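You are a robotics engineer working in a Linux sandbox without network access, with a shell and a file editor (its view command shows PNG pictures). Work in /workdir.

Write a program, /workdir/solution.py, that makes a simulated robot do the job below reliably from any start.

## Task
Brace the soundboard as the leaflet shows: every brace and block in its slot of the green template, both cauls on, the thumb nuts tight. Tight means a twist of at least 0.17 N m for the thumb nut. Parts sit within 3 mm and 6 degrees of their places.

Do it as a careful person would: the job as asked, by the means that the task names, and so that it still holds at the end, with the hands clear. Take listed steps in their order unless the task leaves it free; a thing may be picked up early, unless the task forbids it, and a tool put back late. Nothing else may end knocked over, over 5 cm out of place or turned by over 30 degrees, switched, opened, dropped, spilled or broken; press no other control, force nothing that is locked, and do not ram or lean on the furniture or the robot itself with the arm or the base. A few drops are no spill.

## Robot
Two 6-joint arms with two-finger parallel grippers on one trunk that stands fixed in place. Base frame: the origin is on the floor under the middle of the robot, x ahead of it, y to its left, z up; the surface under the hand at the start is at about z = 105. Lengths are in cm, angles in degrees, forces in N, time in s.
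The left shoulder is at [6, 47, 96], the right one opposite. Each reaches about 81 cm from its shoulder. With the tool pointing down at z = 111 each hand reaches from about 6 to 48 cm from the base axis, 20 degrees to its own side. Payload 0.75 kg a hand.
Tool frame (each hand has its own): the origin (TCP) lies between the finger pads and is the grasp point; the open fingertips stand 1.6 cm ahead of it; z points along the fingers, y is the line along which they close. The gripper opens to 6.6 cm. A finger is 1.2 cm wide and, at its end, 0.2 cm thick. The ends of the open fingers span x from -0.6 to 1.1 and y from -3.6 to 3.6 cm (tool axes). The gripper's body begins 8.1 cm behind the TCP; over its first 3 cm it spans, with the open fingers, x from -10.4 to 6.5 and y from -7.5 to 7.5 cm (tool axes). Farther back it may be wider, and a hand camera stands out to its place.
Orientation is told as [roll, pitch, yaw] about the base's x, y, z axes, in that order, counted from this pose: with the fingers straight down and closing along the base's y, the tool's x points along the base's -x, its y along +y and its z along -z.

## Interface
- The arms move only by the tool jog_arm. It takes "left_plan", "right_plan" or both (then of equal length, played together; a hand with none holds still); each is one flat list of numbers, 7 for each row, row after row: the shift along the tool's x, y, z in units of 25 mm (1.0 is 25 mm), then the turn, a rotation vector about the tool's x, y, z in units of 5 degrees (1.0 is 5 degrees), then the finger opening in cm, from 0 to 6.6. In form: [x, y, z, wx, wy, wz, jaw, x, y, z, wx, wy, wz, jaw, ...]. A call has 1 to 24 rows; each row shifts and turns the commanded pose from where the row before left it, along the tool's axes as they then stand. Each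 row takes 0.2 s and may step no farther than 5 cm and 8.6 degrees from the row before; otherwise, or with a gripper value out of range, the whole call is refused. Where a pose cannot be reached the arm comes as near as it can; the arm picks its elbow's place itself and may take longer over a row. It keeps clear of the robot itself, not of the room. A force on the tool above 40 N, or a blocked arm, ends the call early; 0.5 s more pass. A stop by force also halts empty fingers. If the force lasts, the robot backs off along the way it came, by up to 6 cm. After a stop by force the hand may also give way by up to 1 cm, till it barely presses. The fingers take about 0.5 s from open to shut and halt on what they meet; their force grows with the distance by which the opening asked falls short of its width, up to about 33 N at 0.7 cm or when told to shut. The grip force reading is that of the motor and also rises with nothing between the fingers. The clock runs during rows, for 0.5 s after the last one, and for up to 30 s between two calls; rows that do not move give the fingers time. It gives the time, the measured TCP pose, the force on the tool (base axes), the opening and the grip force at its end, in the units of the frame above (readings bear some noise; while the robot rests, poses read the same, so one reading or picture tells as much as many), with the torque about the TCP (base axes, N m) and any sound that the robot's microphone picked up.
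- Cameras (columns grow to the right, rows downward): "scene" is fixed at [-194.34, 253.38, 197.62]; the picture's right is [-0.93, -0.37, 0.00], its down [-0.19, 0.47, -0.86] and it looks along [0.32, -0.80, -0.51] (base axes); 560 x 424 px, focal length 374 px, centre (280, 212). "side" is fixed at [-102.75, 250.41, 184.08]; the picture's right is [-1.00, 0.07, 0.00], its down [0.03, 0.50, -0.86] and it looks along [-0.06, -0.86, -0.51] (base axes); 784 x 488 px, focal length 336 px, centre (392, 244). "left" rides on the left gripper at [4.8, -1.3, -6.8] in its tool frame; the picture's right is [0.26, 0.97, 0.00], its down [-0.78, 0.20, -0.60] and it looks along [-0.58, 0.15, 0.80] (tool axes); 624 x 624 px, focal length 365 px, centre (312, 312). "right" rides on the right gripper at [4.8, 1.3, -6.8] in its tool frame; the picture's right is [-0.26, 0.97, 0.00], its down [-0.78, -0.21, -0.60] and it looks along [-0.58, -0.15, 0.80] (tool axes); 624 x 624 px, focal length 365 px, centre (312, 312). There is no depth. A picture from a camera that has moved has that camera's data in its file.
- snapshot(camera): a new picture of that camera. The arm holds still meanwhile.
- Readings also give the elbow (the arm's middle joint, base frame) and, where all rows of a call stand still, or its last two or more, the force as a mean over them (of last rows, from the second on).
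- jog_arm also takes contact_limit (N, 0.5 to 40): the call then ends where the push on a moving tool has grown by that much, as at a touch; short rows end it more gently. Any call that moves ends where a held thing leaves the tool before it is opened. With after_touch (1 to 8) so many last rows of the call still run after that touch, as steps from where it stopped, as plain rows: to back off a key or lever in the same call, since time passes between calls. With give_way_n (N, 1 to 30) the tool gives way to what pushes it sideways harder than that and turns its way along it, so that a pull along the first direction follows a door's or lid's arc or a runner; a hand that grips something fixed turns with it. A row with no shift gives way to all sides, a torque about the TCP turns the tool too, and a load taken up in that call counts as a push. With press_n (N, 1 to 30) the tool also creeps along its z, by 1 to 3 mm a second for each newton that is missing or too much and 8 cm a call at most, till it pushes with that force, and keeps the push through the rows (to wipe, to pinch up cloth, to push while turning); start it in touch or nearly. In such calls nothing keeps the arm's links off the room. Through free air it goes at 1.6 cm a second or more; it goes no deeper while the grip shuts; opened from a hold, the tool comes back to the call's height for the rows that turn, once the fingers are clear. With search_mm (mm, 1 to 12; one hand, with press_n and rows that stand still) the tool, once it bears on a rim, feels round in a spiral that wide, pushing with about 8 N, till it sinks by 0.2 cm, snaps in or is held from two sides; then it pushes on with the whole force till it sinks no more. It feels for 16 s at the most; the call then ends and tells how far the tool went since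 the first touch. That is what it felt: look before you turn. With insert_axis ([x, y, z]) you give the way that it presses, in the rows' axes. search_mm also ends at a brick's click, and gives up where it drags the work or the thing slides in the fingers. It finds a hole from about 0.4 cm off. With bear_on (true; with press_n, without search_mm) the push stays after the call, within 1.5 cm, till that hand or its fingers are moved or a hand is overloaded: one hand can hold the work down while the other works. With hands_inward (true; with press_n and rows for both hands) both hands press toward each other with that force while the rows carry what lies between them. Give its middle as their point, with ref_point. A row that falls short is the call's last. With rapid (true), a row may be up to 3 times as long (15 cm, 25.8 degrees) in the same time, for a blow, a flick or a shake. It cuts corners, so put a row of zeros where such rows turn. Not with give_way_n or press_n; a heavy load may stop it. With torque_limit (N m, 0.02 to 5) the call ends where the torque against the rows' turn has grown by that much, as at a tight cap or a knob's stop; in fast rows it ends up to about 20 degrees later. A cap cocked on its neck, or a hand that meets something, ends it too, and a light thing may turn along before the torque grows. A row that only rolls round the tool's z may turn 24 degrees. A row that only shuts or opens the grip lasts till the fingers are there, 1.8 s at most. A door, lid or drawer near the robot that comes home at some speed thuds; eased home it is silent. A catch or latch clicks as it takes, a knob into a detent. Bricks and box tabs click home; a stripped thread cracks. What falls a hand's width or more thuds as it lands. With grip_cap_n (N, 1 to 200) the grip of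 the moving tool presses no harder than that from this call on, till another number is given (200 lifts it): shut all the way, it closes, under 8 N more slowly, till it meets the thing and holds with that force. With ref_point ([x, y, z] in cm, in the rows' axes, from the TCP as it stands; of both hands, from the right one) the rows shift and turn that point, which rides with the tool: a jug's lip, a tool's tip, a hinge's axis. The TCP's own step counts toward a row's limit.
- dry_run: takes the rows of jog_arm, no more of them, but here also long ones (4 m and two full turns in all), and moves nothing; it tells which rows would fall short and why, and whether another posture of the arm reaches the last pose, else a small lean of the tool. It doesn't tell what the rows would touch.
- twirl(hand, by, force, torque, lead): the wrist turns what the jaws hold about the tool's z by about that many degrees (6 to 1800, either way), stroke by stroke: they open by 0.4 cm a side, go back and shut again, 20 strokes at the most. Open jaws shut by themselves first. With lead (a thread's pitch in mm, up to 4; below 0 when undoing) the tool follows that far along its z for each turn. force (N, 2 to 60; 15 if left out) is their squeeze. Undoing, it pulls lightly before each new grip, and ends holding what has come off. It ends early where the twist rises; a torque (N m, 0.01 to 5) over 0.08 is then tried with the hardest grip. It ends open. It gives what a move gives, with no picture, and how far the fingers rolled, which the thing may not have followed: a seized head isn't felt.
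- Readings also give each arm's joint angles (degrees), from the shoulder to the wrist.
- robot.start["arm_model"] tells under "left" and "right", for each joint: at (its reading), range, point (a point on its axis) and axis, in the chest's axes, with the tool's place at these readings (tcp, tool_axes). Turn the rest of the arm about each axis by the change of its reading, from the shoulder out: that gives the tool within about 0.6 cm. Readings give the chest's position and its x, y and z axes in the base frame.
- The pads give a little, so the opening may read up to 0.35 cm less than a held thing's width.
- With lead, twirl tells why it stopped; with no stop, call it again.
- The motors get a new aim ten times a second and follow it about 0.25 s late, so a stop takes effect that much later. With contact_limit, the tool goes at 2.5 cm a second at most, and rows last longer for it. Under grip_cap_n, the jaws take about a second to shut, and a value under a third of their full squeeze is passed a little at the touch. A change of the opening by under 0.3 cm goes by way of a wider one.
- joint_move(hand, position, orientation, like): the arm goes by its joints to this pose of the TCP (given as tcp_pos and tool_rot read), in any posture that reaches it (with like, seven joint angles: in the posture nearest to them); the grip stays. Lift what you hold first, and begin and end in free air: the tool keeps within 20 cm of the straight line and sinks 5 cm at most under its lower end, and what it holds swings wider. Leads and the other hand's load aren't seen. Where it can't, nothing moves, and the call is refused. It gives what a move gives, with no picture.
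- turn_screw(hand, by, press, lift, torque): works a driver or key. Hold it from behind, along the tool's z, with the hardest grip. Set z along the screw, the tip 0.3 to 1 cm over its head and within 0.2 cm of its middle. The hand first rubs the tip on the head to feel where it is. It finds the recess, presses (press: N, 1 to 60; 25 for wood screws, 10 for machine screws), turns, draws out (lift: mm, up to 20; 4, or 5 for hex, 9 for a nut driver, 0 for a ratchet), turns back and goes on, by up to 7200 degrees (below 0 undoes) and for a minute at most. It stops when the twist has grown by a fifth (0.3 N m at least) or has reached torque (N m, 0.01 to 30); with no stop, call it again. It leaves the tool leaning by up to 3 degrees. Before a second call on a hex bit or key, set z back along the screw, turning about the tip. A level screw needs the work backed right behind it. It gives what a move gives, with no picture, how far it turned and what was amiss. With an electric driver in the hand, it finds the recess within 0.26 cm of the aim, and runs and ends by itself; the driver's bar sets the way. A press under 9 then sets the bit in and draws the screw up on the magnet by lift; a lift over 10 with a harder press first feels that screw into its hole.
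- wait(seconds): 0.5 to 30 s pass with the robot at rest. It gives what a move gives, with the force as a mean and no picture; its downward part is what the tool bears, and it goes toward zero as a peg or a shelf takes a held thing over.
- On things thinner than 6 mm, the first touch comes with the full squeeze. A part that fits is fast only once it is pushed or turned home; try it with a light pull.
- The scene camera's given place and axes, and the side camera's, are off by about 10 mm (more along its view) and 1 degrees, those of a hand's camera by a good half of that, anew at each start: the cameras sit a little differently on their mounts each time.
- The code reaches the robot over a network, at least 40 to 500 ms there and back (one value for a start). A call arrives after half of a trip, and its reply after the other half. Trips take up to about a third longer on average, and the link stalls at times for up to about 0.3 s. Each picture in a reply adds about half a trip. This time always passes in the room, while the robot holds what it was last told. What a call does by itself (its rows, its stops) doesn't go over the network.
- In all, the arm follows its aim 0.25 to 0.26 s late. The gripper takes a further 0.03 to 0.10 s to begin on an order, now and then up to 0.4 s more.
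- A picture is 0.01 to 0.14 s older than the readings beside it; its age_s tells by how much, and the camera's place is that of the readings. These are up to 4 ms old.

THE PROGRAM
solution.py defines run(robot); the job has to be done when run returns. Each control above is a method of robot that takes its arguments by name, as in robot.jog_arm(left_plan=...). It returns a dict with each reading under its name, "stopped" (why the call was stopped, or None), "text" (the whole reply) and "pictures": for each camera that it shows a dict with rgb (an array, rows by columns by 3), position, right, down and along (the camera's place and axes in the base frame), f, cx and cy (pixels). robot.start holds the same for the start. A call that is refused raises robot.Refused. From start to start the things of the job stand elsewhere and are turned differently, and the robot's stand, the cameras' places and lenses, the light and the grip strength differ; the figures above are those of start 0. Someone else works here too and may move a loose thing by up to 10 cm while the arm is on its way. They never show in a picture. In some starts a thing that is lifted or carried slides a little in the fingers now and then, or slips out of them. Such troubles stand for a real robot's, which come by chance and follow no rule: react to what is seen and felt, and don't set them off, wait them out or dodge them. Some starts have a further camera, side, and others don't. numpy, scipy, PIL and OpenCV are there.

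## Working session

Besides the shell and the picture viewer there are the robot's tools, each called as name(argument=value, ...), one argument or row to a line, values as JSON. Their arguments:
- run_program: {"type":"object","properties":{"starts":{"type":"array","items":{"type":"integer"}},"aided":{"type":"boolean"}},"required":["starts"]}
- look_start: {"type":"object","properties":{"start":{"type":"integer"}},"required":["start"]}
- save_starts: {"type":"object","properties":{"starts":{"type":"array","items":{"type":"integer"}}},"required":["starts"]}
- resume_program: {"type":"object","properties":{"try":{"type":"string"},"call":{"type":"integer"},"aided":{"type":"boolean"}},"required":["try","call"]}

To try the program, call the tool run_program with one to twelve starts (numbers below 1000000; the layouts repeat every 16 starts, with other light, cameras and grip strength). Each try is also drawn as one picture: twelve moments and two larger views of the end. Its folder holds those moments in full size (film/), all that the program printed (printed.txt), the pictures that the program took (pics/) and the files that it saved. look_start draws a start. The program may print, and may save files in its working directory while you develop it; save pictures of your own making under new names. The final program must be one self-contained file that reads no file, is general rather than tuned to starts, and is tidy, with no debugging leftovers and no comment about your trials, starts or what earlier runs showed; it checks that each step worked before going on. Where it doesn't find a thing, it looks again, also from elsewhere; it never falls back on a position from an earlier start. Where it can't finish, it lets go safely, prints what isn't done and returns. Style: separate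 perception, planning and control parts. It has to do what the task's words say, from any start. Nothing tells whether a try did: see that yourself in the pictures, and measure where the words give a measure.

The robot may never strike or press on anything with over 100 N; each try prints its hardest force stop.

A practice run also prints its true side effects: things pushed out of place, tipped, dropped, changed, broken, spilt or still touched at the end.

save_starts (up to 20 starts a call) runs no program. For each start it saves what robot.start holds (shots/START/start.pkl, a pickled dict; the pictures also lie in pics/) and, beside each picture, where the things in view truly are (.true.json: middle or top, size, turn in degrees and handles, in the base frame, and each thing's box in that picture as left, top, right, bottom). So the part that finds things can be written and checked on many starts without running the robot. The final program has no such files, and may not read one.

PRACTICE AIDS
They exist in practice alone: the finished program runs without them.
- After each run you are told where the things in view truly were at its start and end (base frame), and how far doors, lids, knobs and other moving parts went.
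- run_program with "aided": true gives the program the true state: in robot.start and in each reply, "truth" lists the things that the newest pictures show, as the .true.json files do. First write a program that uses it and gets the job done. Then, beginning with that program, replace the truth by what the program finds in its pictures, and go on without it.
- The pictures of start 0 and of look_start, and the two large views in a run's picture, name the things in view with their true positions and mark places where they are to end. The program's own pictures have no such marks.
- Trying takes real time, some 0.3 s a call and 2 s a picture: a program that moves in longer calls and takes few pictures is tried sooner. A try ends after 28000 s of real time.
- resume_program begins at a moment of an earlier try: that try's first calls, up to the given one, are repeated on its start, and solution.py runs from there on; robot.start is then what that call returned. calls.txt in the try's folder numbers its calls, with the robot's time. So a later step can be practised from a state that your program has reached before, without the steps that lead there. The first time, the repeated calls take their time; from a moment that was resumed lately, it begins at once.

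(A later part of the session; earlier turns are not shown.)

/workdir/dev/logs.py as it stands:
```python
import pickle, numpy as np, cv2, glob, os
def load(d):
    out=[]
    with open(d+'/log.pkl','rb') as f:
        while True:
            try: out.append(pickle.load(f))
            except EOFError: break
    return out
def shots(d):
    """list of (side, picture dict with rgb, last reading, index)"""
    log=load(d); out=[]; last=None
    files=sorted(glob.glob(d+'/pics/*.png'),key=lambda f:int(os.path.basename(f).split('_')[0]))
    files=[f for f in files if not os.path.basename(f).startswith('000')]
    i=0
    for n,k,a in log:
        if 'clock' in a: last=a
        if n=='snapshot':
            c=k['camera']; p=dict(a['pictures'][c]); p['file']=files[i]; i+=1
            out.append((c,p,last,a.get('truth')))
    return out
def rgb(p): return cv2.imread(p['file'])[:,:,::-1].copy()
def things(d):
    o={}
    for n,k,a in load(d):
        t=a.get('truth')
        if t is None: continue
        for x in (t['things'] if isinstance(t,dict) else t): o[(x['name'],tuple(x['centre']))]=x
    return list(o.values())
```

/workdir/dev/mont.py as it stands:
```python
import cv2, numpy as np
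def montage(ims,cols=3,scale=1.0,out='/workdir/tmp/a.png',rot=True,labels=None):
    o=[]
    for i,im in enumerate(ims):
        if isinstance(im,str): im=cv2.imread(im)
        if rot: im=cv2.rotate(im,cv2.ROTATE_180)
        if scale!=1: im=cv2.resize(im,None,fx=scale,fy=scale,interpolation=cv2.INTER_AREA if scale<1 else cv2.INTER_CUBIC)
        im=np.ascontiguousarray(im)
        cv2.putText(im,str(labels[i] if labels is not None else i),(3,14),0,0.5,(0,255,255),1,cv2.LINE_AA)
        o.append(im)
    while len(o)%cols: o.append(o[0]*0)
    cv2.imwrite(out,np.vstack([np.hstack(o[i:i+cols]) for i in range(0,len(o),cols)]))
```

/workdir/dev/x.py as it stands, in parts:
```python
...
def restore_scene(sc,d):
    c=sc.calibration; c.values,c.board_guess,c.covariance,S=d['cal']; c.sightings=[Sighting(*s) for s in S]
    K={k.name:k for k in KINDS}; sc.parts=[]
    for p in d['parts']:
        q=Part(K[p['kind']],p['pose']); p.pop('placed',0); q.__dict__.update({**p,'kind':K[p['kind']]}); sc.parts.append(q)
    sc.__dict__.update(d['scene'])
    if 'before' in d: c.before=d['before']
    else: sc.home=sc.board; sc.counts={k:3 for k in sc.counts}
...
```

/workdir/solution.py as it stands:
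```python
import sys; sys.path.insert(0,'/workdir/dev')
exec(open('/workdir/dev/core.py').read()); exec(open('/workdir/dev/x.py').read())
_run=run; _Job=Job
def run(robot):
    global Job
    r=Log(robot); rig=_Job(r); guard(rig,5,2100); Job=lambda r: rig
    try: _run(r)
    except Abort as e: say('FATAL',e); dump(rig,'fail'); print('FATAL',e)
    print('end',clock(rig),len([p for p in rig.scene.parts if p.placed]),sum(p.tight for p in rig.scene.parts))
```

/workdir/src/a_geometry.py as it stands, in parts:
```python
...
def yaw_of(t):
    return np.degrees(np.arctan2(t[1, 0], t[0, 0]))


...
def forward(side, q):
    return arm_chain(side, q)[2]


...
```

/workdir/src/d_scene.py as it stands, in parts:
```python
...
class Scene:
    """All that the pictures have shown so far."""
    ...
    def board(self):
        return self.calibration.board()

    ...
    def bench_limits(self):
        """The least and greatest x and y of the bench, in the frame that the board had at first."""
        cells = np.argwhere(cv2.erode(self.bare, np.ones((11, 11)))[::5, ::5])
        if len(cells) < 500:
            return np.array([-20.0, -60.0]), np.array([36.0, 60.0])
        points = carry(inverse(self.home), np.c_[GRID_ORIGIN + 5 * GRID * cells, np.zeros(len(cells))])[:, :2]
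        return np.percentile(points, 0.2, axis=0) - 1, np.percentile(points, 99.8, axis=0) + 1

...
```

```bash
cd /workdir; for s in 41 39; do echo == $s; grep -n -E "drag|blocked|screw|DUMP (n|drawn)|SETBACK" runs/030_start$s/notes.txt | cut -c1-150 | sed 's/stopped in row.*the arm was//; s/; the commanded.*//' | head -90; done
```

```text
== 41
32:   drag -5.60 -0.02 0.00 1.48 [ 1.6 -2.7  8.3] ([50.0, 7.0, 83.3], -90.0, 80.0)
33:   drag -5.34 -0.30 -0.00 1.49 [ 14.5 -12.6  -6.8] ([49.8, 7.1, 83.3], -91.0, 80.0)
34:   drag -5.04 -0.62 -0.00 1.49 [ 15.2 -12.4  -8.1] ([49.6, 7.3, 83.3], -91.0, 80.0)
35:   drag -5.00 -0.65 -0.00 1.49 [ 18.3 -10.1  -5.7] ([49.5, 7.3, 83.3], -91.0, 80.0)
36:   drag -4.71 -0.64 -0.00 1.49 [16.7 -3.9 -6.1] ([49.2, 7.3, 83.3], -91.0, 80.0)
37:   drag -4.03 -0.48 -0.00 1.49 [17.6  1.   0.2] ([48.6, 7.2, 83.3], -91.0, 80.0)
38:   drag -3.05 -0.08 -0.00 1.49 [17.7 -2.4 -7.1] ([47.6, 6.9, 83.3], -90.0, 80.0)
39:   drag -1.91 0.28 -0.00 1.49 [18.5 -1.8 -2.4] ([46.4, 6.7, 83.3], -90.0, 80.0)
40:   drag -0.52 0.35 -0.00 1.49 [18.7 -5.6 -5.2] ([45.0, 6.6, 83.3], -90.0, 80.0)
43:DUMP drawn call 58 clock 116.0
98:SETBACK Lost("the long tone bar isn't where it was") 239.5 
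463: screw 15 left 280 lean 0 t 1091.5
497:DUMP n0 call 555 clock 1227.4
515: screw 17 right 280 lean 0 t 1267.5
549:DUMP n1 call 628 clock 1394.7
572: screw 16 left 90 lean 40 t 1455.8
647:DUMP n2 call 774 clock 1726.4
665: screw 18 right 90 lean 35 t 1766.9
740:DUMP n3 call 915 clock 2026.6
741: screw 15 left 280 lean 0 t 2032.7
750:DUMP n4 call 930 clock 2056.4
751: screw 17 right 280 lean 0 t 2061.8
760:DUMP n5 call 944 clock 2084.2
763:   drag 3.24 0.65 0.00 2.12 [ 1.9 -3.1  4.4] []
764:   drag 3.20 0.69 0.00 2.12 [-16.4  15.1   7.6] []
765:   drag 3.01 0.78 0.00 2.13 [-25.4  22.    9.7] []
766:   drag 2.40 1.06 0.00 2.13 [-26.3  20.3   8.4] []
767:   drag 2.23 1.13 0.00 2.13 [-23.5  13.4   8.1] []
768:   drag 2.04 1.17 0.00 2.15 [-29.2  15.2  10.2] []
769:   drag 1.76 1.22 0.00 2.16 [-28.3   9.6   9.1] []
770:   drag 1.62 1.25 0.00 2.14 [-31.   10.1  20.1] []
771:STOP left  blocked (hand on something outside)
== 39
32:   drag -5.55 0.04 0.00 1.44 [-2.4  3.3  5.4] ([55.0, 2.0, 83.3], -90.0, 80.0)
33:   drag -5.30 -0.27 0.00 1.45 [ 15.5 -19.   -5.9] ([54.8, 2.1, 83.3], -90.0, 80.0)
34:   drag -4.99 -0.62 -0.00 1.45 [ 18.8 -17.9  -6.1] ([54.5, 2.3, 83.3], -91.0, 80.0)
35:   drag -4.90 -0.68 -0.00 1.45 [ 19.  -14.9  -4.6] ([54.4, 2.4, 83.3], -91.0, 80.0)
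36:   drag -4.81 -0.76 -0.00 1.45 [ 20.5 -13.   -4.8] ([54.4, 2.4, 83.3], -91.0, 80.0)
37:   drag -4.56 -0.74 -0.00 1.45 [ 8.5  9.1 -1.8] ([54.1, 2.4, 83.3], -91.0, 80.0)
38:   drag -4.42 -0.61 -0.00 1.5 [ 7.  15.4  0.5] ([53.9, 2.3, 83.3], -91.0, 80.0)
39:   drag -3.30 0.06 -0.00 1.5 [15.2  3.6 -1.4] ([52.8, 1.9, 83.3], -90.0, 80.0)
40:   drag -2.02 0.50 -0.00 1.5 [20.9 -6.2 -2.1] ([51.6, 1.5, 83.3], -90.0, 80.0)
41:   drag -0.39 0.50 -0.00 1.5 [ 20.6 -10.8  -6.4] ([50.0, 1.5, 83.3], -90.0, 80.0)
44:DUMP drawn call 59 clock 104.7
474:SETBACK Setback("the caul didn't go into its place") 1040.5 
538:SETBACK Setback("the caul didn't go into its place") 1201.8 
602:SETBACK Setback("the caul didn't go into its place") 1364.0 
666:SETBACK Setback("the caul didn't go into its place") 1526.8 
724: screw 15 left 280 lean 0 t 1663.3
756:DUMP n0 call 806 clock 1773.3
774: screw 17 right 280 lean 0 t 1811.8
806:DUMP n1 call 874 clock 1922.9
809:   drag 0.05 9.00 0.00 2.08 [ 5.8 -9.7  0.4] []
810:   drag 0.26 8.65 -0.00 2.08 [ 18.2 -25.7   0.1] []
811:   drag 0.67 8.11 -0.00 2.08 [ 15.1 -24.8  -0.4] []
812:   drag 0.92 7.64 -0.00 2.1 [ 13.8 -25.7   0.5] []
813:   drag 0.97 7.44 -0.00 2.11 [ 10.5 -28.2  -0.8] []
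814:   drag 1.03 7.09 -0.00 2.14 [  6.8 -26.    0.8] []
815:   drag 1.00 6.96 -0.00 2.15 [  4.2 -25.3   0.2] []
816:   drag 0.90 6.68 -0.00 2.16 [  0.8 -26.2  -0.2] []
817:STOP left  blocked
822:   drag 0.78 6.64 0.00 2.07 [ 3.  -3.2  7.7] []
823:   drag 0.99 6.31 -0.00 2.07 [ 18.5 -25.1  -4.9] []
824:   drag 1.27 5.88 -0.00 2.07 [ 16.7 -24.7  -4.7] []
825:   drag 1.42 5.62 -0.00 2.11 [ 14.7 -27.2  -4.6] []
826:   drag 1.46 5.45 -0.00 2.11 [ 11.8 -26.2  -4.1] []
827:   drag 1.46 5.40 -0.00 2.16 [  8.7 -27.6  -4.5] []
828:   drag 1.45 5.29 -0.00 2.13 [  6.  -27.   -4.3] []
829:   drag 1.27 4.97 -0.00 2.17 [  1.4 -24.7  -2.1] []
830:STOP left  blocked
835:   drag 1.21 5.12 0.00 2.09 [-2.3  3.   3.5] []
836:   drag 1.28 4.99 -0.00 2.09 [ 18.9 -24.   -5.7] []
837:   drag 1.57 4.57 -0.00 2.09 [ 15.7 -25.4  -6.3] []
838:   drag 1.69 4.33 -0.00 2.1 [ 13.9 -24.   -5.5] []
839:   drag 1.69 4.30 -0.00 2.11 [  8.5 -24.2  -2.4] []
840:   drag 1.69 4.14 -0.00 2.13 [  5.7 -23.9  -5.7] []
841:   drag 1.68 4.13 -0.00 2.16 [  4.7 -25.5  -4. ] []
842:   drag 1.37 3.78 -0.00 2.2 [ -7.1 -15.   -9.2] []
843:STOP left  blocked
848:   drag 1.35 3.96 0.00 2.13 [-5.5  7.2  2.3] []
849:   drag 1.41 3.81 -0.00 2.13 [ 17.5 -21.3  -3.2] []
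850:   drag 1.57 3.56 -0.00 2.13 [ 17.2 -24.3  -5.1] []
851:   drag 1.63 3.43 -0.00 2.13 [ 13.5 -25.   -4.7] []
852:   drag 1.67 3.19 -0.00 2.14 [ 11.8 -25.   -4.5] []
853:   drag 1.66 3.18 -0.00 2.16 [  8.3 -27.   -5.2] []
854:   drag 1.61 3.11 -0.00 2.15 [-14.6  -0.8  -1.1] []
855:   drag 1.59 3.10 -0.00 2.16 [-12.4 -10.6  -0.1] []
856:STOP left  blocked
861:   drag 1.60 3.31 0.00 2.09 [ 10.3 -11.2  -0.4] []
862:   drag 1.61 3.19 -0.00 2.09 [ 13.4 -18.3  -1.4] []
863:   drag 1.64 3.14 -0.00 2.12 [ 16.5 -25.1  -0.5] []
864:   drag 1.76 2.87 -0.00 2.12 [ 14.6 -25.3   0.1] []
865:   drag 1.79 2.74 -0.00 2.12 [ 10.  -23.9  -0.3] []
866:   drag 1.77 2.71 -0.00 2.13 [-11.   -5.    0.3] []
867:   drag 1.75 2.71 -0.00 2.16 [-15.6  -4.    0.9] []
868:STOP left  blocked
873:   drag 1.70 2.91 0.00 2.1 [-5.   4.9  1.6] []
874:   drag 1.72 2.85 -0.00 2.1 [ 12.3 -16.7  -2.3] []
875:   drag 1.74 2.82 -0.00 2.11 [ 14.9 -23.1  -5.2] []
876:   drag 1.77 2.74 -0.00 2.11 [ 13.9 -24.9  -6. ] []
877:   drag 1.79 2.54 -0.00 2.12 [  9.5 -24.3  -2. ] []
878:   drag 1.78 2.47 -0.00 2.14 [  6.3 -25.7  -4.2] []
879:   drag 1.75 2.43 -0.00 2.15 [-11.4  -8.4  -1.1] []
880:   drag 1.67 2.36 -0.00 2.18 [-17.9  -4.6   0.8] []
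881:STOP left  blocked
886:   drag 1.69 2.38 0.00 2.11 [-4.1  5.1  5. ] []
887:   drag 1.68 2.35 -0.00 2.11 [  9.7 -15.   -2.1] []
888:   drag 1.67 2.29 -0.00 2.11 [ 11.3 -19.2  -2.6] []
889:   drag 1.68 2.26 -0.00 2.12 [ 12.2 -24.3  -4.7] []
890:   drag 1.67 2.25 -0.00 2.13 [ 10.1 -26.2  -4.3] []
891:   drag 1.60 1.92 -0.00 2.13 [  8.8 -24.5  -3.8] []
892:   drag 1.58 1.91 -0.00 2.15 [-13.7  -5.9   0.1] []
893:   drag 1.56 1.91 -0.00 2.14 [-17.4  -5.5  -0.6] []
894:STOP left  blocked
```

```bash
cd /workdir; cat > dev/t_bt.py <<'E'
import sys,pickle
sys.path.insert(0,'/workdir/dev')
from logs import load
d=sys.argv[1]; last=None
for i,(n,k,a) in enumerate(load(d)):
    for t in a.get('truth') or []:
        if 'board' in t['name']:
            s=(t['centre'],t['yaw'],t['tilt'],t['foot_top_z'])
            if s!=last: print(i,n,s)
            last=s
E
python dev/t_bt.py runs/030_start39 | tail -22; echo; python dev/t_bt.py runs/030_start41 | tail -14; tail -5 runs/030_start39/calls.txt | cut -c1-200; ls runs/030_start39/pics | tail -12
```

```text
0 start ([55.0, 2.0, 83.3], -90.0, 0, [80.0, 86.5])
46 jog_arm ([54.8, 2.1, 83.3], -90.0, 0, [80.0, 86.5])
47 jog_arm ([54.5, 2.3, 83.3], -91.0, 0, [80.0, 86.5])
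48 jog_arm ([54.4, 2.4, 83.3], -91.0, 0, [80.0, 86.5])
50 jog_arm ([54.1, 2.4, 83.3], -91.0, 0, [80.0, 86.5])
51 jog_arm ([53.9, 2.3, 83.3], -91.0, 0, [80.0, 86.5])
52 jog_arm ([52.8, 1.9, 83.3], -90.0, 0, [80.0, 86.5])
53 jog_arm ([51.6, 1.5, 83.3], -90.0, 0, [80.0, 86.5])
54 jog_arm ([50.0, 1.5, 83.3], -90.0, 0, [80.0, 86.5])
55 jog_arm ([49.7, 1.5, 83.3], -90.0, 0, [80.0, 86.5])
405 snapshot ([49.6, 1.5, 83.3], -90.0, 0, [80.0, 86.5])
779 snapshot ([49.6, 1.4, 83.3], -90.0, 0, [80.0, 86.5])

52 jog_arm ([46.4, 6.7, 83.3], -90.0, 0, [80.0, 86.5])
53 jog_arm ([45.0, 6.6, 83.3], -90.0, 0, [80.0, 86.5])
54 jog_arm ([44.6, 6.5, 83.3], -90.0, 0, [80.0, 86.5])
655 snapshot ([44.4, 6.5, 83.3], -90.0, 0, [80.0, 86.5])
664 jog_arm ([44.5, 6.5, 83.3], -90.0, 0, [80.0, 86.5])
676 jog_arm ([44.4, 6.5, 83.3], -90.0, 0, [80.0, 86.5])
682 jog_arm ([44.5, 6.5, 83.3], -90.0, 0, [80.0, 86.5])
717 jog_arm ([44.5, 6.4, 83.3], -90.0, 0, [80.0, 86.5])
724 jog_arm ([44.5, 6.5, 83.3], -90.0, 0, [80.0, 86.5])
728 jog_arm ([44.6, 6.4, 83.3], -90.0, 0, [80.0, 86.5])
740 jog_arm ([44.5, 6.4, 83.3], -90.0, 0, [80.0, 86.5])
746 jog_arm ([44.5, 6.5, 83.3], -90.0, 0, [80.0, 86.5])
761 jog_arm ([44.5, 6.5, 83.3], -90.0, 0, [80.0, 86.6])
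762 jog_arm ([44.5, 6.5, 83.3], -90.0, 0, [80.0, 86.5])
998 2111.2 s jog_arm
999 2112.3 s jog_arm
1000 2114.2 s jog_arm
1001 2117.5 s jog_arm
1002 2118.4 s joint_move
944_left.json
944_left.png
962_left.json
962_left.png
964_left.json
964_left.png
980_left.json
980_left.png
982_left.json
982_left.png
998_left.json
998_left.png
```

```bash
cd /workdir; python - <<'E'
import sys; sys.path.insert(0,'/workdir/dev')
from mont import *
import glob
f=sorted(glob.glob('runs/030_start39/pics/*.png'),key=lambda f:int(f.split('/')[-1].split('_')[0]))
print([x.split('/')[-1] for x in f[-18:]])
montage([f[i] for i in(-16,-15,-14,-13,-2,-1)],3,0.8)
E
grep -n "  board" runs/030_start39/notes.txt | tail -12
```

```text
['892_right.png', '894_right.png', '914_right.png', '928_right.png', '941_right.png', '944_left.png', '962_left.png', '964_left.png', '980_left.png', '982_left.png', '998_left.png', '1000_left.png', '1016_left.png', '1018_left.png', '1036_left.png', '1038_left.png', '1054_left.png', '1056_left.png']
818:  board -0.59 0.08 0.10 -0.15 1.08 -0.35 rough
820:  board None None
831:  board -0.34 0.09 -0.01 -0.08 0.71 -0.23 rough
833:  board None None
844:  board -0.24 0.10 0.04 -0.07 0.71 -0.43 rough
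846:  board None None
857:  board 0.07 0.15 0.03 0.04 0.19 -0.19 rough
859:  board -0.04 -0.07 0.01 -0.09 0.14 0.06 
869:  board 0.08 0.13 0.04 0.05 0.23 -0.19 rough
871:  board -0.05 -0.07 -0.01 -0.07 0.01 0.05 
882:  board -0.09 0.09 0.07 -0.04 0.34 -0.20 rough
884:  board -0.03 -0.05 -0.02 -0.04 0.00 0.04 
```

View /workdir/tmp/a.png

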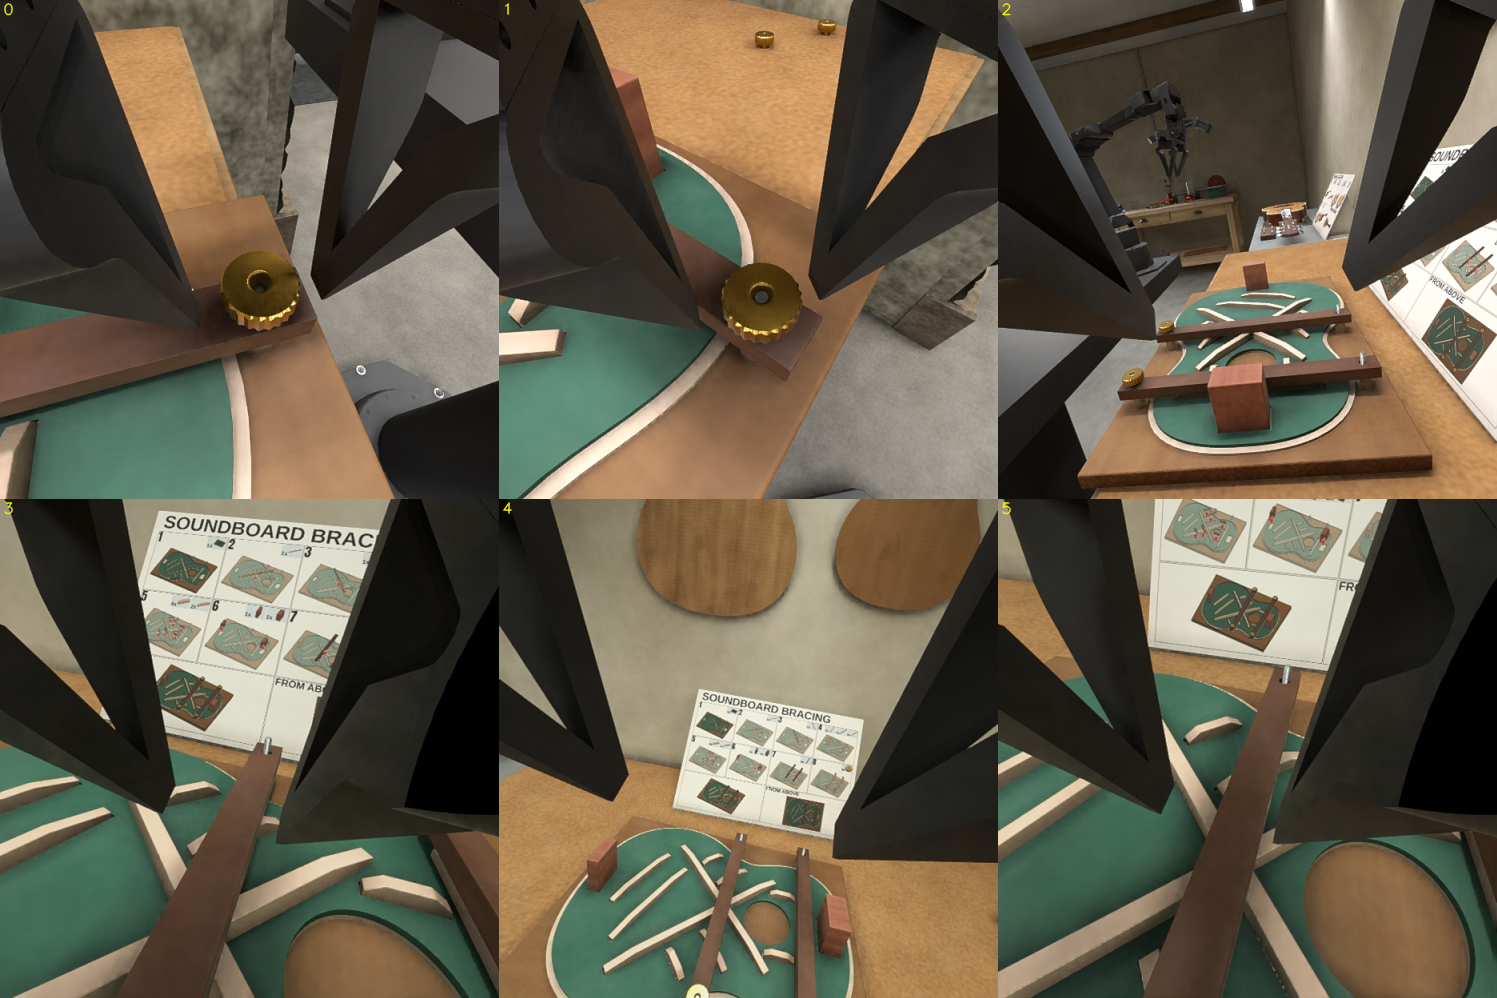

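```bash
cd /workdir; python - <<'E'
import sys; sys.path.insert(0,'/workdir/dev')
from rv import *
for d in('runs/030_start39','runs/030_start41'):
    L=list(load(d))
    sn=[(i,a) for i,(n,k,a) in enumerate(L) if n=='snapshot' and i>865]
    for i,a in sn[-16:]:
        T=a.get('truth') or []
        print(i,[(t['name'][:8],t['centre'],t['yaw'],t['tilt'],t['foot_top_z'][0]) for t in T if 'caul' in t['name'] or 'board' in t['name']])
    for pk in('n1','fail'):
        sc=Scene(); restore_scene(sc,pickle.load(open(d+'/'+pk+'.pkl','rb'))); print(pk,sc.board[:2,3],yaw_of(sc.board),sc.home[:2,3],sc.bench_limits())
E
```

```text
874 [('walnut c', [49.6, -12.6, 84.6], -179.0, 0, 83.9), ('walnut c', [49.5, -0.3, 84.6], 0.0, 0, 83.9)]
877 [('walnut c', [49.6, -12.6, 84.6], -179.0, 0, 83.9), ('walnut c', [49.5, -0.3, 84.6], 0.0, 0, 83.9)]
894 [('walnut c', [48.6, -10.2, 84.6], 180.0, 0, 83.9), ('walnut c', [48.7, 2.1, 84.6], 0.0, 0, 83.9)]
896 [('walnut c', [48.6, -10.2, 84.6], 180.0, 0, 83.9), ('walnut c', [48.7, 2.1, 84.6], 0.0, 0, 83.9)]
912 [('walnut c', [48.0, -8.8, 84.6], 179.0, 0, 83.9), ('walnut c', [48.2, 3.6, 84.6], -1.0, 0, 83.9)]
914 [('walnut c', [48.0, -8.8, 84.6], 179.0, 0, 83.9), ('walnut c', [48.2, 3.6, 84.6], -1.0, 0, 83.9)]
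930 [('walnut c', [47.6, -7.5, 84.6], 178.0, 0, 83.9), ('walnut c', [48.1, 4.8, 84.6], -2.0, 0, 83.9)]
932 [('walnut c', [47.6, -7.5, 84.6], 178.0, 0, 83.9), ('walnut c', [48.1, 4.8, 84.6], -2.0, 0, 83.9)]
948 [('walnut c', [47.3, -6.9, 84.6], 177.0, 0, 83.9), ('walnut c', [47.8, 5.5, 84.6], -3.0, 0, 83.9)]
950 [('walnut c', [47.3, -6.9, 84.6], 177.0, 0, 83.9), ('walnut c', [47.8, 5.5, 84.6], -3.0, 0, 83.9)]
967 [('walnut c', [47.0, -6.5, 84.6], 177.0, 0, 83.9), ('walnut c', [47.7, 5.9, 84.6], -3.0, 0, 83.9)]
969 [('walnut c', [47.0, -6.5, 84.6], 177.0, 0, 83.9), ('walnut c', [47.7, 5.9, 84.6], -3.0, 0, 83.9)]
985 [('walnut c', [46.9, -6.0, 84.6], 177.0, 0, 83.9), ('walnut c', [47.7, 6.4, 84.6], -3.0, 0, 83.9)]
987 [('walnut c', [46.9, -6.0, 84.6], 177.0, 0, 83.9), ('walnut c', [47.7, 6.4, 84.6], -3.0, 0, 83.9)]
n1 [49.67  1.09] 0.33768413806528996 [55.14  1.84] (array([-20.88, -62.89]), array([37.58, 61.24]))
fail [48.26  8.24] -3.8126653273256355 [55.14  1.84] (array([-24.13, -62.89]), array([37.58, 61.23]))
883 [('walnut c', [44.5, 4.8, 84.6], 0.0, 0, 83.9), ('walnut c', [44.5, -7.2, 84.6], 0.0, 0, 83.9)]
905 [('walnut c', [44.4, 4.8, 84.6], 0.0, 0, 83.9), ('walnut c', [44.4, -7.2, 84.6], 0.0, 0, 83.9)]
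915 [('walnut c', [44.4, 4.8, 84.6], 0.0, 0, 83.9), ('walnut c', [44.4, -7.2, 84.6], 0.0, 0, 83.9)]
918 [('walnut c', [44.4, 4.8, 84.6], 0.0, 0, 83.9), ('walnut c', [44.4, -7.2, 84.6], 0.0, 0, 83.9)]
930 [('walnut c', [44.4, 4.8, 84.6], 0.0, 0, 83.9), ('walnut c', [44.4, -7.2, 84.6], 0.0, 0, 83.9)]
933 [('walnut c', [44.4, 4.8, 84.6], 0.0, 0, 83.9), ('walnut c', [44.4, -7.2, 84.6], 0.0, 0, 83.9)]
944 [('walnut c', [44.4, 4.8, 84.6], 0.0, 0, 83.9), ('walnut c', [44.4, -7.2, 84.6], 0.0, 0, 83.9)]
947 [('walnut c', [44.4, 4.8, 84.6], 0.0, 0, 83.9), ('walnut c', [44.4, -7.2, 84.6], 0.0, 0, 83.9)]
n1 [44.24  7.21] 0.31545084559381964 [49.96  7.73] (array([-21.16, -63.7 ]), array([37.22, 60.32]))
fail [46.14  6.52] 0.18615433262954162 [49.96  7.73] (array([-22.01, -63.74]), array([37.22, 60.32]))
```

```bash
cd /workdir; python - <<'E'
import sys; sys.path.insert(0,'/workdir/dev')
from rv import *
np.set_printoptions(precision=1,suppress=True,linewidth=200)
def show(d,pk,a,b):
    L=pickle.load(open(d+'/'+pk+'.pkl','rb'))['lag']
    for side,k,ris,q0,q,qc,aim,F,gap in L[a:b]:
        if gap>2.5: continue
        T,C=forward(side,q),forward(side,qc)
        print(side[0],int(k),'q',q,'qc-q',qc-q,'dx',C[:3,3]-T[:3,3],'%.1f'%np.linalg.norm(C[:3,3]-T[:3,3]),'F',F,'x',T[:3,3])
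show('runs/030_start41','drawn',-16,None); print()
show('runs/030_start41','fail',-16,None); print()
show('runs/030_start39','fail',-18,None)
E
```

```text
l 1 q [53.  32.3 85.5  2.7 52.3 -7.9] qc-q [-0.  -0.3 -0.3 -0.3 -0.2  0.4] dx [ 0.3 -0.2  0.4] 0.5 F [ 1.6 -2.7  8.3] x [36.2  5.8 84.5]
l 1 q [53.2 31.2 87.4  2.1 50.8 -7.2] qc-q [ 1.1 -2.   0.2  0.2  0.4  0.8] dx [-0.8 -0.7  1.7] 2.0 F [ 14.5 -12.6  -6.8] x [35.9  6.1 84.5]
l 1 q [53.5 30.5 88.7  1.3 50.2 -5.6] qc-q [ 2.2 -2.1  0.2  0.7  0.5  0.7] dx [-1.7 -1.3  1.7] 2.7 F [ 15.2 -12.4  -8.1] x [35.6  6.4 84.5]
l 1 q [53.7 30.3 89.   0.6 49.9 -3.4] qc-q [ 3.6 -2.1  0.3  1.   0.5  0.4] dx [-2.8 -1.9  1.7] 3.8 F [ 18.3 -10.1  -5.7] x [35.6  6.4 84.5]
l 1 q [54.2 30.1 89.3 -0.2 49.9 -1.1] qc-q [ 4.8 -2.1  0.3  1.5  0.4 -0.1] dx [-3.8 -2.6  1.7] 4.9 F [16.7 -3.9 -6.1] x [35.3  6.4 84.5]
l 1 q [55.2 29.8 89.9 -0.9 49.9  1.1] qc-q [ 5.5 -1.9 -0.1  1.8  0.3 -0.4] dx [-4.3 -3.   1.7] 5.5 F [17.6  1.   0.2] x [34.6  6.3 84.5]
l 1 q [56.6 29.5 90.5 -1.4 49.8  3. ] qc-q [ 5.7 -1.8 -0.2  1.9  0.2 -0.5] dx [-4.5 -3.1  1.7] 5.7 F [17.7 -2.4 -7.1] x [33.6  5.9 84.5]
l 1 q [57.9 28.8 91.7 -1.3 48.9  4.2] qc-q [ 5.8 -1.9 -0.1  1.6  0.5 -0.1] dx [-4.6 -2.8  1.6] 5.6 F [18.5 -1.8 -2.4] x [32.5  5.5 84.5]
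l 1 q [59.4 27.5 94.  -1.6 47.7  5.6] qc-q [ 5.5 -1.9 -0.1  1.5  0.8 -0.2] dx [-4.4 -2.5  1.6] 5.3 F [18.7 -5.6 -5.2] x [31.1  5.5 84.5]
l 1 q [59.7 27.4 94.1 -1.3 47.8  5.6] qc-q [-0.3 -0.9 -0.7 -0.3 -0.1  0. ] dx [ 0.6 -0.4  1.2] 1.4 F [-0.6  0.4 -4.9] x [30.7  5.4 84.5]

l 1 q [51.  43.  63.3 -7.1 67.4 53.9] qc-q [-0.3 -0.5 -0.1 -0.   0.1  0. ] dx [0.2 0.1 0.5] 0.6 F [ 1.9 -3.1  4.4] x [43.   5.  85.7]
l 1 q [50.7 44.  61.3 -6.3 69.4 53. ] qc-q [-1.4 -0.1 -1.2 -0.2 -1.  -1.1] dx [1.7 0.2 0.8] 1.8 F [-16.4  15.1   7.6] x [43.   5.  85.7]
l 1 q [50.4 45.2 59.  -5.6 71.3 51.8] qc-q [-2.2  0.1 -1.5 -0.7 -1.9 -1.2] dx [2.6 0.6 0.8] 2.8 F [-25.4  22.    9.7] x [43.2  4.9 85.7]
l 1 q [50.  46.7 56.4 -5.1 72.3 50.7] qc-q [-2.9 -0.3 -1.1 -1.  -2.  -1.5] dx [3.2 1.3 1. ] 3.6 F [-26.3  20.3   8.4] x [43.8  4.6 85.6]
l 1 q [49.8 46.9 55.9 -4.8 72.3 50. ] qc-q [-4.1 -0.1 -1.3 -1.1 -1.8 -2.2] dx [4.1 2.2 1. ] 4.7 F [-23.5  13.4   8.1] x [44.   4.5 85.6]
l 1 q [49.5 47.1 55.5 -4.3 72.2 48.7] qc-q [-5.2 -0.1 -1.4 -1.5 -1.7 -2.4] dx [4.9 3.1 1. ] 5.9 F [-29.2  15.2  10.2] x [44.2  4.5 85.6]
l 1 q [49.2 47.5 54.8 -3.8 72.2 48. ] qc-q [-6.3 -0.3 -1.  -1.7 -2.1 -3.2] dx [5.8 4.1 1. ] 7.1 F [-28.3   9.6   9.1] x [44.5  4.4 85.5]
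l 1 q [48.9 47.6 54.7 -3.4 72.  47. ] qc-q [-7.6 -0.4 -0.9 -1.9 -2.  -3.7] dx [6.6 5.2 1. ] 8.5 F [-31.   10.1  20.1] x [44.6  4.4 85.5]
l 0 q [48.7 47.3 55.2 -3.3 71.2 46.9] qc-q [ 0.  0.  0. -0. -0.  0.] dx [0. 0. 0.] 0.0 F [-0.1  0.2  1.1] x [44.8  4.4 85.6]
l 0 q [48.7 47.3 55.2 -3.1 71.2 47.1] qc-q [-0.3 -1.3 -0.3  0.2 -0.2 -0.7] dx [ 0.5 -0.1  1.5] 1.6 F [ 1.7 -4.9 -5.8] x [44.8  4.4 85.6]

l 1 q [ 48.5  45.7  58.1 -10.4  68.8  46.7] qc-q [ 0.2 -0.4 -0.  -0.1 -0.2  0.2] dx [-0.  -0.2  0.5] 0.5 F [-4.1  5.1  5. ] x [46.5  6.2 86. ]
l 1 q [48.3 45.3 58.8 -9.8 68.1 46.2] qc-q [-1.2 -2.6  0.6 -0.3 -0.4 -1. ] dx [1.1 0.7 2.3] 2.7 F [  9.7 -15.   -2.1] x [46.5  6.2 86. ]
l 1 q [48.1 44.8 59.8 -9.4 67.1 45.9] qc-q [-2.2 -2.6  0.6 -0.5 -0.  -1.8] dx [1.8 1.6 2.3] 3.3 F [ 11.3 -19.2  -2.6] x [46.5  6.3 86. ]
l 1 q [48.  44.3 60.8 -9.  66.  45.2] qc-q [-3.3 -2.5  0.3 -0.8  0.6 -2.4] dx [2.5 2.5 2.3] 4.3 F [ 12.2 -24.3  -4.7] x [46.5  6.3 85.9]
l 1 q [47.8 44.1 61.2 -8.5 65.6 44.5] qc-q [-4.4 -2.5  0.4 -1.1  0.6 -3. ] dx [3.3 3.5 2.3] 5.3 F [ 10.1 -26.2  -4.3] x [46.5  6.3 86. ]
l 1 q [47.4 43.6 62.  -8.1 65.2 43.2] qc-q [-5.2 -2.3  0.  -1.4  0.7 -3. ] dx [3.9 4.1 2.3] 6.2 F [  8.8 -24.5  -3.8] x [46.6  6.6 85.9]
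l 1 q [47.2 43.6 62.1 -7.7 65.  42.6] qc-q [-6.4 -0.2 -1.2 -1.6  0.8 -3.7] dx [4.9 4.9 1. ] 7.0 F [-13.7  -5.9   0.1] x [46.6  6.7 85.9]
l 1 q [47.1 43.8 61.6 -7.2 65.6 41.3] qc-q [-7.5 -0.3 -1.1 -1.8  0.6 -3.8] dx [5.6 5.9 1. ] 8.2 F [-17.4  -5.5  -0.6] x [46.6  6.7 85.9]
l 0 q [47.  44.  61.3 -7.1 65.7 41. ] qc-q [ 0. -0.  0.  0. -0.  0.] dx [ 0. -0.  0.] 0.0 F [ 2.7 -3.2  0.1] x [46.7  6.7 85.9]
l 0 q [47.  44.  61.3 -7.2 65.8 41.3] qc-q [-0.1 -1.5 -0.3 -0.  -0.3 -0.3] dx [ 0.4 -0.3  1.7] 1.7 F [ 5.1 -6.  -6.2] x [46.7  6.7 85.9]
```

```bash
cd /workdir; rm -rf tmp/src_ctx6; cp -r src tmp/src_ctx6; cat dev/ed.py; cat dev/off.py | head -60; sed -n 150,200p dev/mock.py; cat dev/t_tilt.py | head -50
```

```text
"""rep(file letter, old, new): exactly one match. cut(letter, from, to, new): replaces the span"""
import glob
def _p(f): return glob.glob('/workdir/src/%s_*.py'%f)[0]
def rep(f,old,new,n=1):
    s=open(_p(f)).read(); assert s.count(old)==n,(f,s.count(old),old[:70]); open(_p(f),'w').write(s.replace(old,new))
def cut(f,a,b,new):
    s=open(_p(f)).read(); assert s.count(a)==1,(f,s.count(a),a); i=s.index(a); j=len(s) if b is None else s.index(b,i+1); open(_p(f),'w').write(s[:i]+new+s[j:])
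import sys,time
from logs import *
exec(open('/workdir/dev/core.py').read())
def mkview(side,p,last):
    p=dict(p); p['rgb']=rgb(p)
    cam=pose(np.array(p['position']),Rotation.from_matrix(np.array([p['right'],p['down'],p['along']]).T).as_matrix())
    return View(side,p,backward(side,cam@inverse(camera_mount(side)))[0],last[side+'_finger_gap'])
def calibrate(d,order=None,verbose=True):
    S=shots(d); cal=Calibration(); first=True; V=[]; nf={s:0 for s in SIDES}; o=[]
    for i in order or range(len(S)):
        side,p,last,tr=S[i]; v=mkview(side,p,last); V.append(v); v.i=i
        v.locate(cal.camera(side,v.joints),cal.mount(side))
        f=None
        if v.gap>1.4 and (nf[side]<4 or v.gap<6):
            f=sight_fingers(v,cal.mount(side),nf[side]==0)
            if f: cal.add(f); nf[side]+=1
            v.locate(cal.camera(side,v.joints),cal.mount(side))
        if first:
            b=spot_board(v); first=b is None
            if first: continue
            cal.board_guess=b
        prior=cal.camera_prior(side,v.joints); sd=np.sqrt(np.diag(np.linalg.inv(prior)))
        s=sight_board(v,cal.board(),[],[],prior,sd[3:].max()>.5)
        if s:
            e=difference(inverse(cal.board())@v.camera,s.camera); cal.add(s); o.append('%d:%.2f/%.2f'%(i,np.linalg.norm(e[:3]),np.linalg.norm(e[3:])))
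        else: o.append('%d:-'%i)
    for v in V: v.locate(cal.camera(v.side,v.joints),cal.mount(v.side))
    if verbose:
        print(d[-12:],' '.join(o),nf); b=cal.board(); print('  board',b[:2,3],round(yaw_of(b),2),'rms',np.sqrt(np.mean((cal.left*2.5)**2)).round(2))
        if verbose>1:
            for s in SIDES: print('  ',cal.errors(s))
    return cal,V
import pickle,os
LAY=pickle.load(open('/workdir/dev/layouts.pkl','rb'))
def rund(s): return '../runs/%s_start%d'%('004' if s<8 else '007',s)
def survey(s):
    f='../tmp/cal%d.pkl'%s
    if not os.path.exists(f):
        cal,V=calibrate(rund(s),[3,4,2,9,10,8,0,1,6,7]); pickle.dump((cal.values,cal.board_guess,cal.covariance),open(f,'wb'))
    cal=Calibration(); cal.values,cal.board_guess,cal.covariance=pickle.load(open(f,'rb'))
    V=[mkview(side,p,last) for side,p,last,tr in shots(rund(s))]
    for v in V: v.locate(cal.camera(v.side,v.joints),cal.mount(v.side))
    return cal,V
def true_parts(s,cal,T=None):
    T=T or LAY[s]; b=[t for t in LAY[s] if t['name']=='bracing board']; c=b[0]['centre'] if b else [50,2]
    M=cal.board()@inverse(flat_pose(c[0],c[1]+.5,0,0)); out=[]
    for t in T:
        k=[k for k in KINDS if k.name in t['name']]
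        if k: out.append((k[0],M@flat_pose(*t['centre'][:2],80,t['yaw']+(90 if k[0].family=='block' else 0))))
    return out
def silhouette(v,solid):
    m=np.zeros(v.rgb.shape[:2],'u1'); cv2.fillConvexPoly(m,cv2.convexHull(np.round((v.project(solid.corners)-.5)*8).astype('i4')),1,shift=3); return m
        im=np.clip(cv2.GaussianBlur(im.astype('f4'),(0,0),.8)+s.rng.normal(0,1,im.shape),0,255).astype('u1'); s.t+=.3; cv2.imwrite('last.png',im[:,:,::-1])
        return dict(text='',truth=s.truth(),pictures={camera:dict(rgb=im,position=e.tolist(),right=C[:3,0].tolist(),down=C[:3,1].tolist(),along=C[:3,2].tolist(),f=f,cx=312,cy=312)})
if __name__=='__main__':
    lay=int(sys.argv[1]); d='/workdir/tmp/mock%d'%lay; os.system('rm -rf %s; mkdir -p %s'%(d,d)); os.chdir(d); m=Mock(lay,sys.argv[2:]); t=time.time()
    try: runpy.run_path(os.environ.get('SOL','/workdir/solution.py'))['run'](m)
    finally: print('mock',lay,'%.0fs real'%(time.time()-t),'clock %.0f'%m.t,'unplaced',[p.kind.name for p in m.parts if p.slot is None],'nuts',[round(p.angle) for p in m.parts if p.kind is NUT],'board',(m.board-m.home)[:2,3].round(1),m.troubles)
import sys; sys.path.insert(0,'/workdir/dev')
from rv import *
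from scipy.optimize import least_squares
for run in ('030_start35','030_start39','030_start41','030_start32','029_start22','029_start18','029_start16','029_start24'):
    L=load('../runs/'+run); r=L[0][2]
    sc=Scene(); restore_scene(sc,pickle.load(open('../runs/%s/survey.pkl'%run,'rb'))); c=sc.calibration
    def res(x,mode):
        v=x[:33]; out=[v[:30]/np.r_[c.SPREAD,c.SPREAD],x[33:]/0.7]
        for s in c.sightings:
            W=np.linalg.inv(np.linalg.cholesky(s.covariance+(c.BOARD_NOISE if s.on_board else c.FINGER_NOISE)))
            if s.on_board:
                t=x[33:35] if s.side=='left' or mode==1 else x[35:37]
                T=pose(shoulder(s.side),turn(np.r_[t,0]*(mode>0)))@pose(-shoulder(s.side))
                m=inverse(c.board(v))@T@c.camera(s.side,s.joints,v)
            else: m=c.mount(s.side,v)
            out.append(W@difference(s.camera,m))
        return np.concatenate(out)
    o=[]
    for mode in (0,1,2):
        f=least_squares(res,np.r_[c.values,0,0,0,0],args=(mode,)); sd=np.sqrt(np.diag(np.linalg.inv(f.jac.T@f.jac)))
        o.append('chi %.0f '%(2*f.cost)+(f6(f.x[33:33+2*mode])+' sd %.2f %.2f'%tuple(sd[33:35]) if mode else ''))
    print(run,len(c.sightings),np.round(r['chest axes'],4)[2].tolist(),r['chest position'],' | '.join(o))
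```

```bash
cd /workdir/dev; python t_tilt.py 2>&1 | cut -c1-200
```

```text
030_start35 14 [0.0, 0.0, 1.0] [-0.01, -0.01, 96.02] chi 32  | chi 26 -0.18 0.27 sd 0.11 0.12 | chi 23 -0.15 0.42 0.22 -0.22 sd 0.37 0.38
030_start39 14 [0.0, 0.0, 1.0] [-0.01, -0.01, 96.0] chi 23  | chi 17 -0.17 0.14 sd 0.10 0.12 | chi 17 -0.19 0.12 -0.02 -0.03 sd 0.28 0.32
030_start41 14 [0.0, 0.0, 1.0] [0.01, -0.01, 95.99] chi 19  | chi 18 -0.09 0.02 sd 0.11 0.13 | chi 17 0.17 0.32 -0.27 0.08 sd 0.23 0.27
030_start32 14 [0.0, 0.0, 1.0] [0.01, -0.01, 96.0] chi 22  | chi 18 0.14 -0.14 sd 0.11 0.13 | chi 18 0.12 -0.16 0.01 -0.01 sd 0.23 0.28
029_start22 14 [0.0, 0.0, 1.0] [0.01, 0.01, 96.0] chi 17  | chi 9 0.21 -0.12 sd 0.11 0.13 | chi 9 0.21 -0.12 0.17 -0.08 sd 0.18 0.23
029_start18 14 [0.0, 0.0, 1.0] [0.01, 0.01, 96.01] chi 27  | chi 22 0.19 0.16 sd 0.11 0.12 | chi 22 0.06 -0.00 0.07 0.30 sd 0.37 0.40
029_start16 14 [0.0, 0.0, 1.0] [0.0, 0.0, 95.99] chi 20  | chi 16 0.02 -0.22 sd 0.12 0.13 | chi 16 0.02 -0.23 -0.14 -0.05 sd 0.25 0.29
029_start24 14 [0.0, 0.0, 1.0] [-0.01, -0.02, 96.01] chi 22  | chi 17 -0.06 -0.29 sd 0.11 0.13 | chi 17 0.06 -0.15 -0.21 -0.17 sd 0.24 0.30
```

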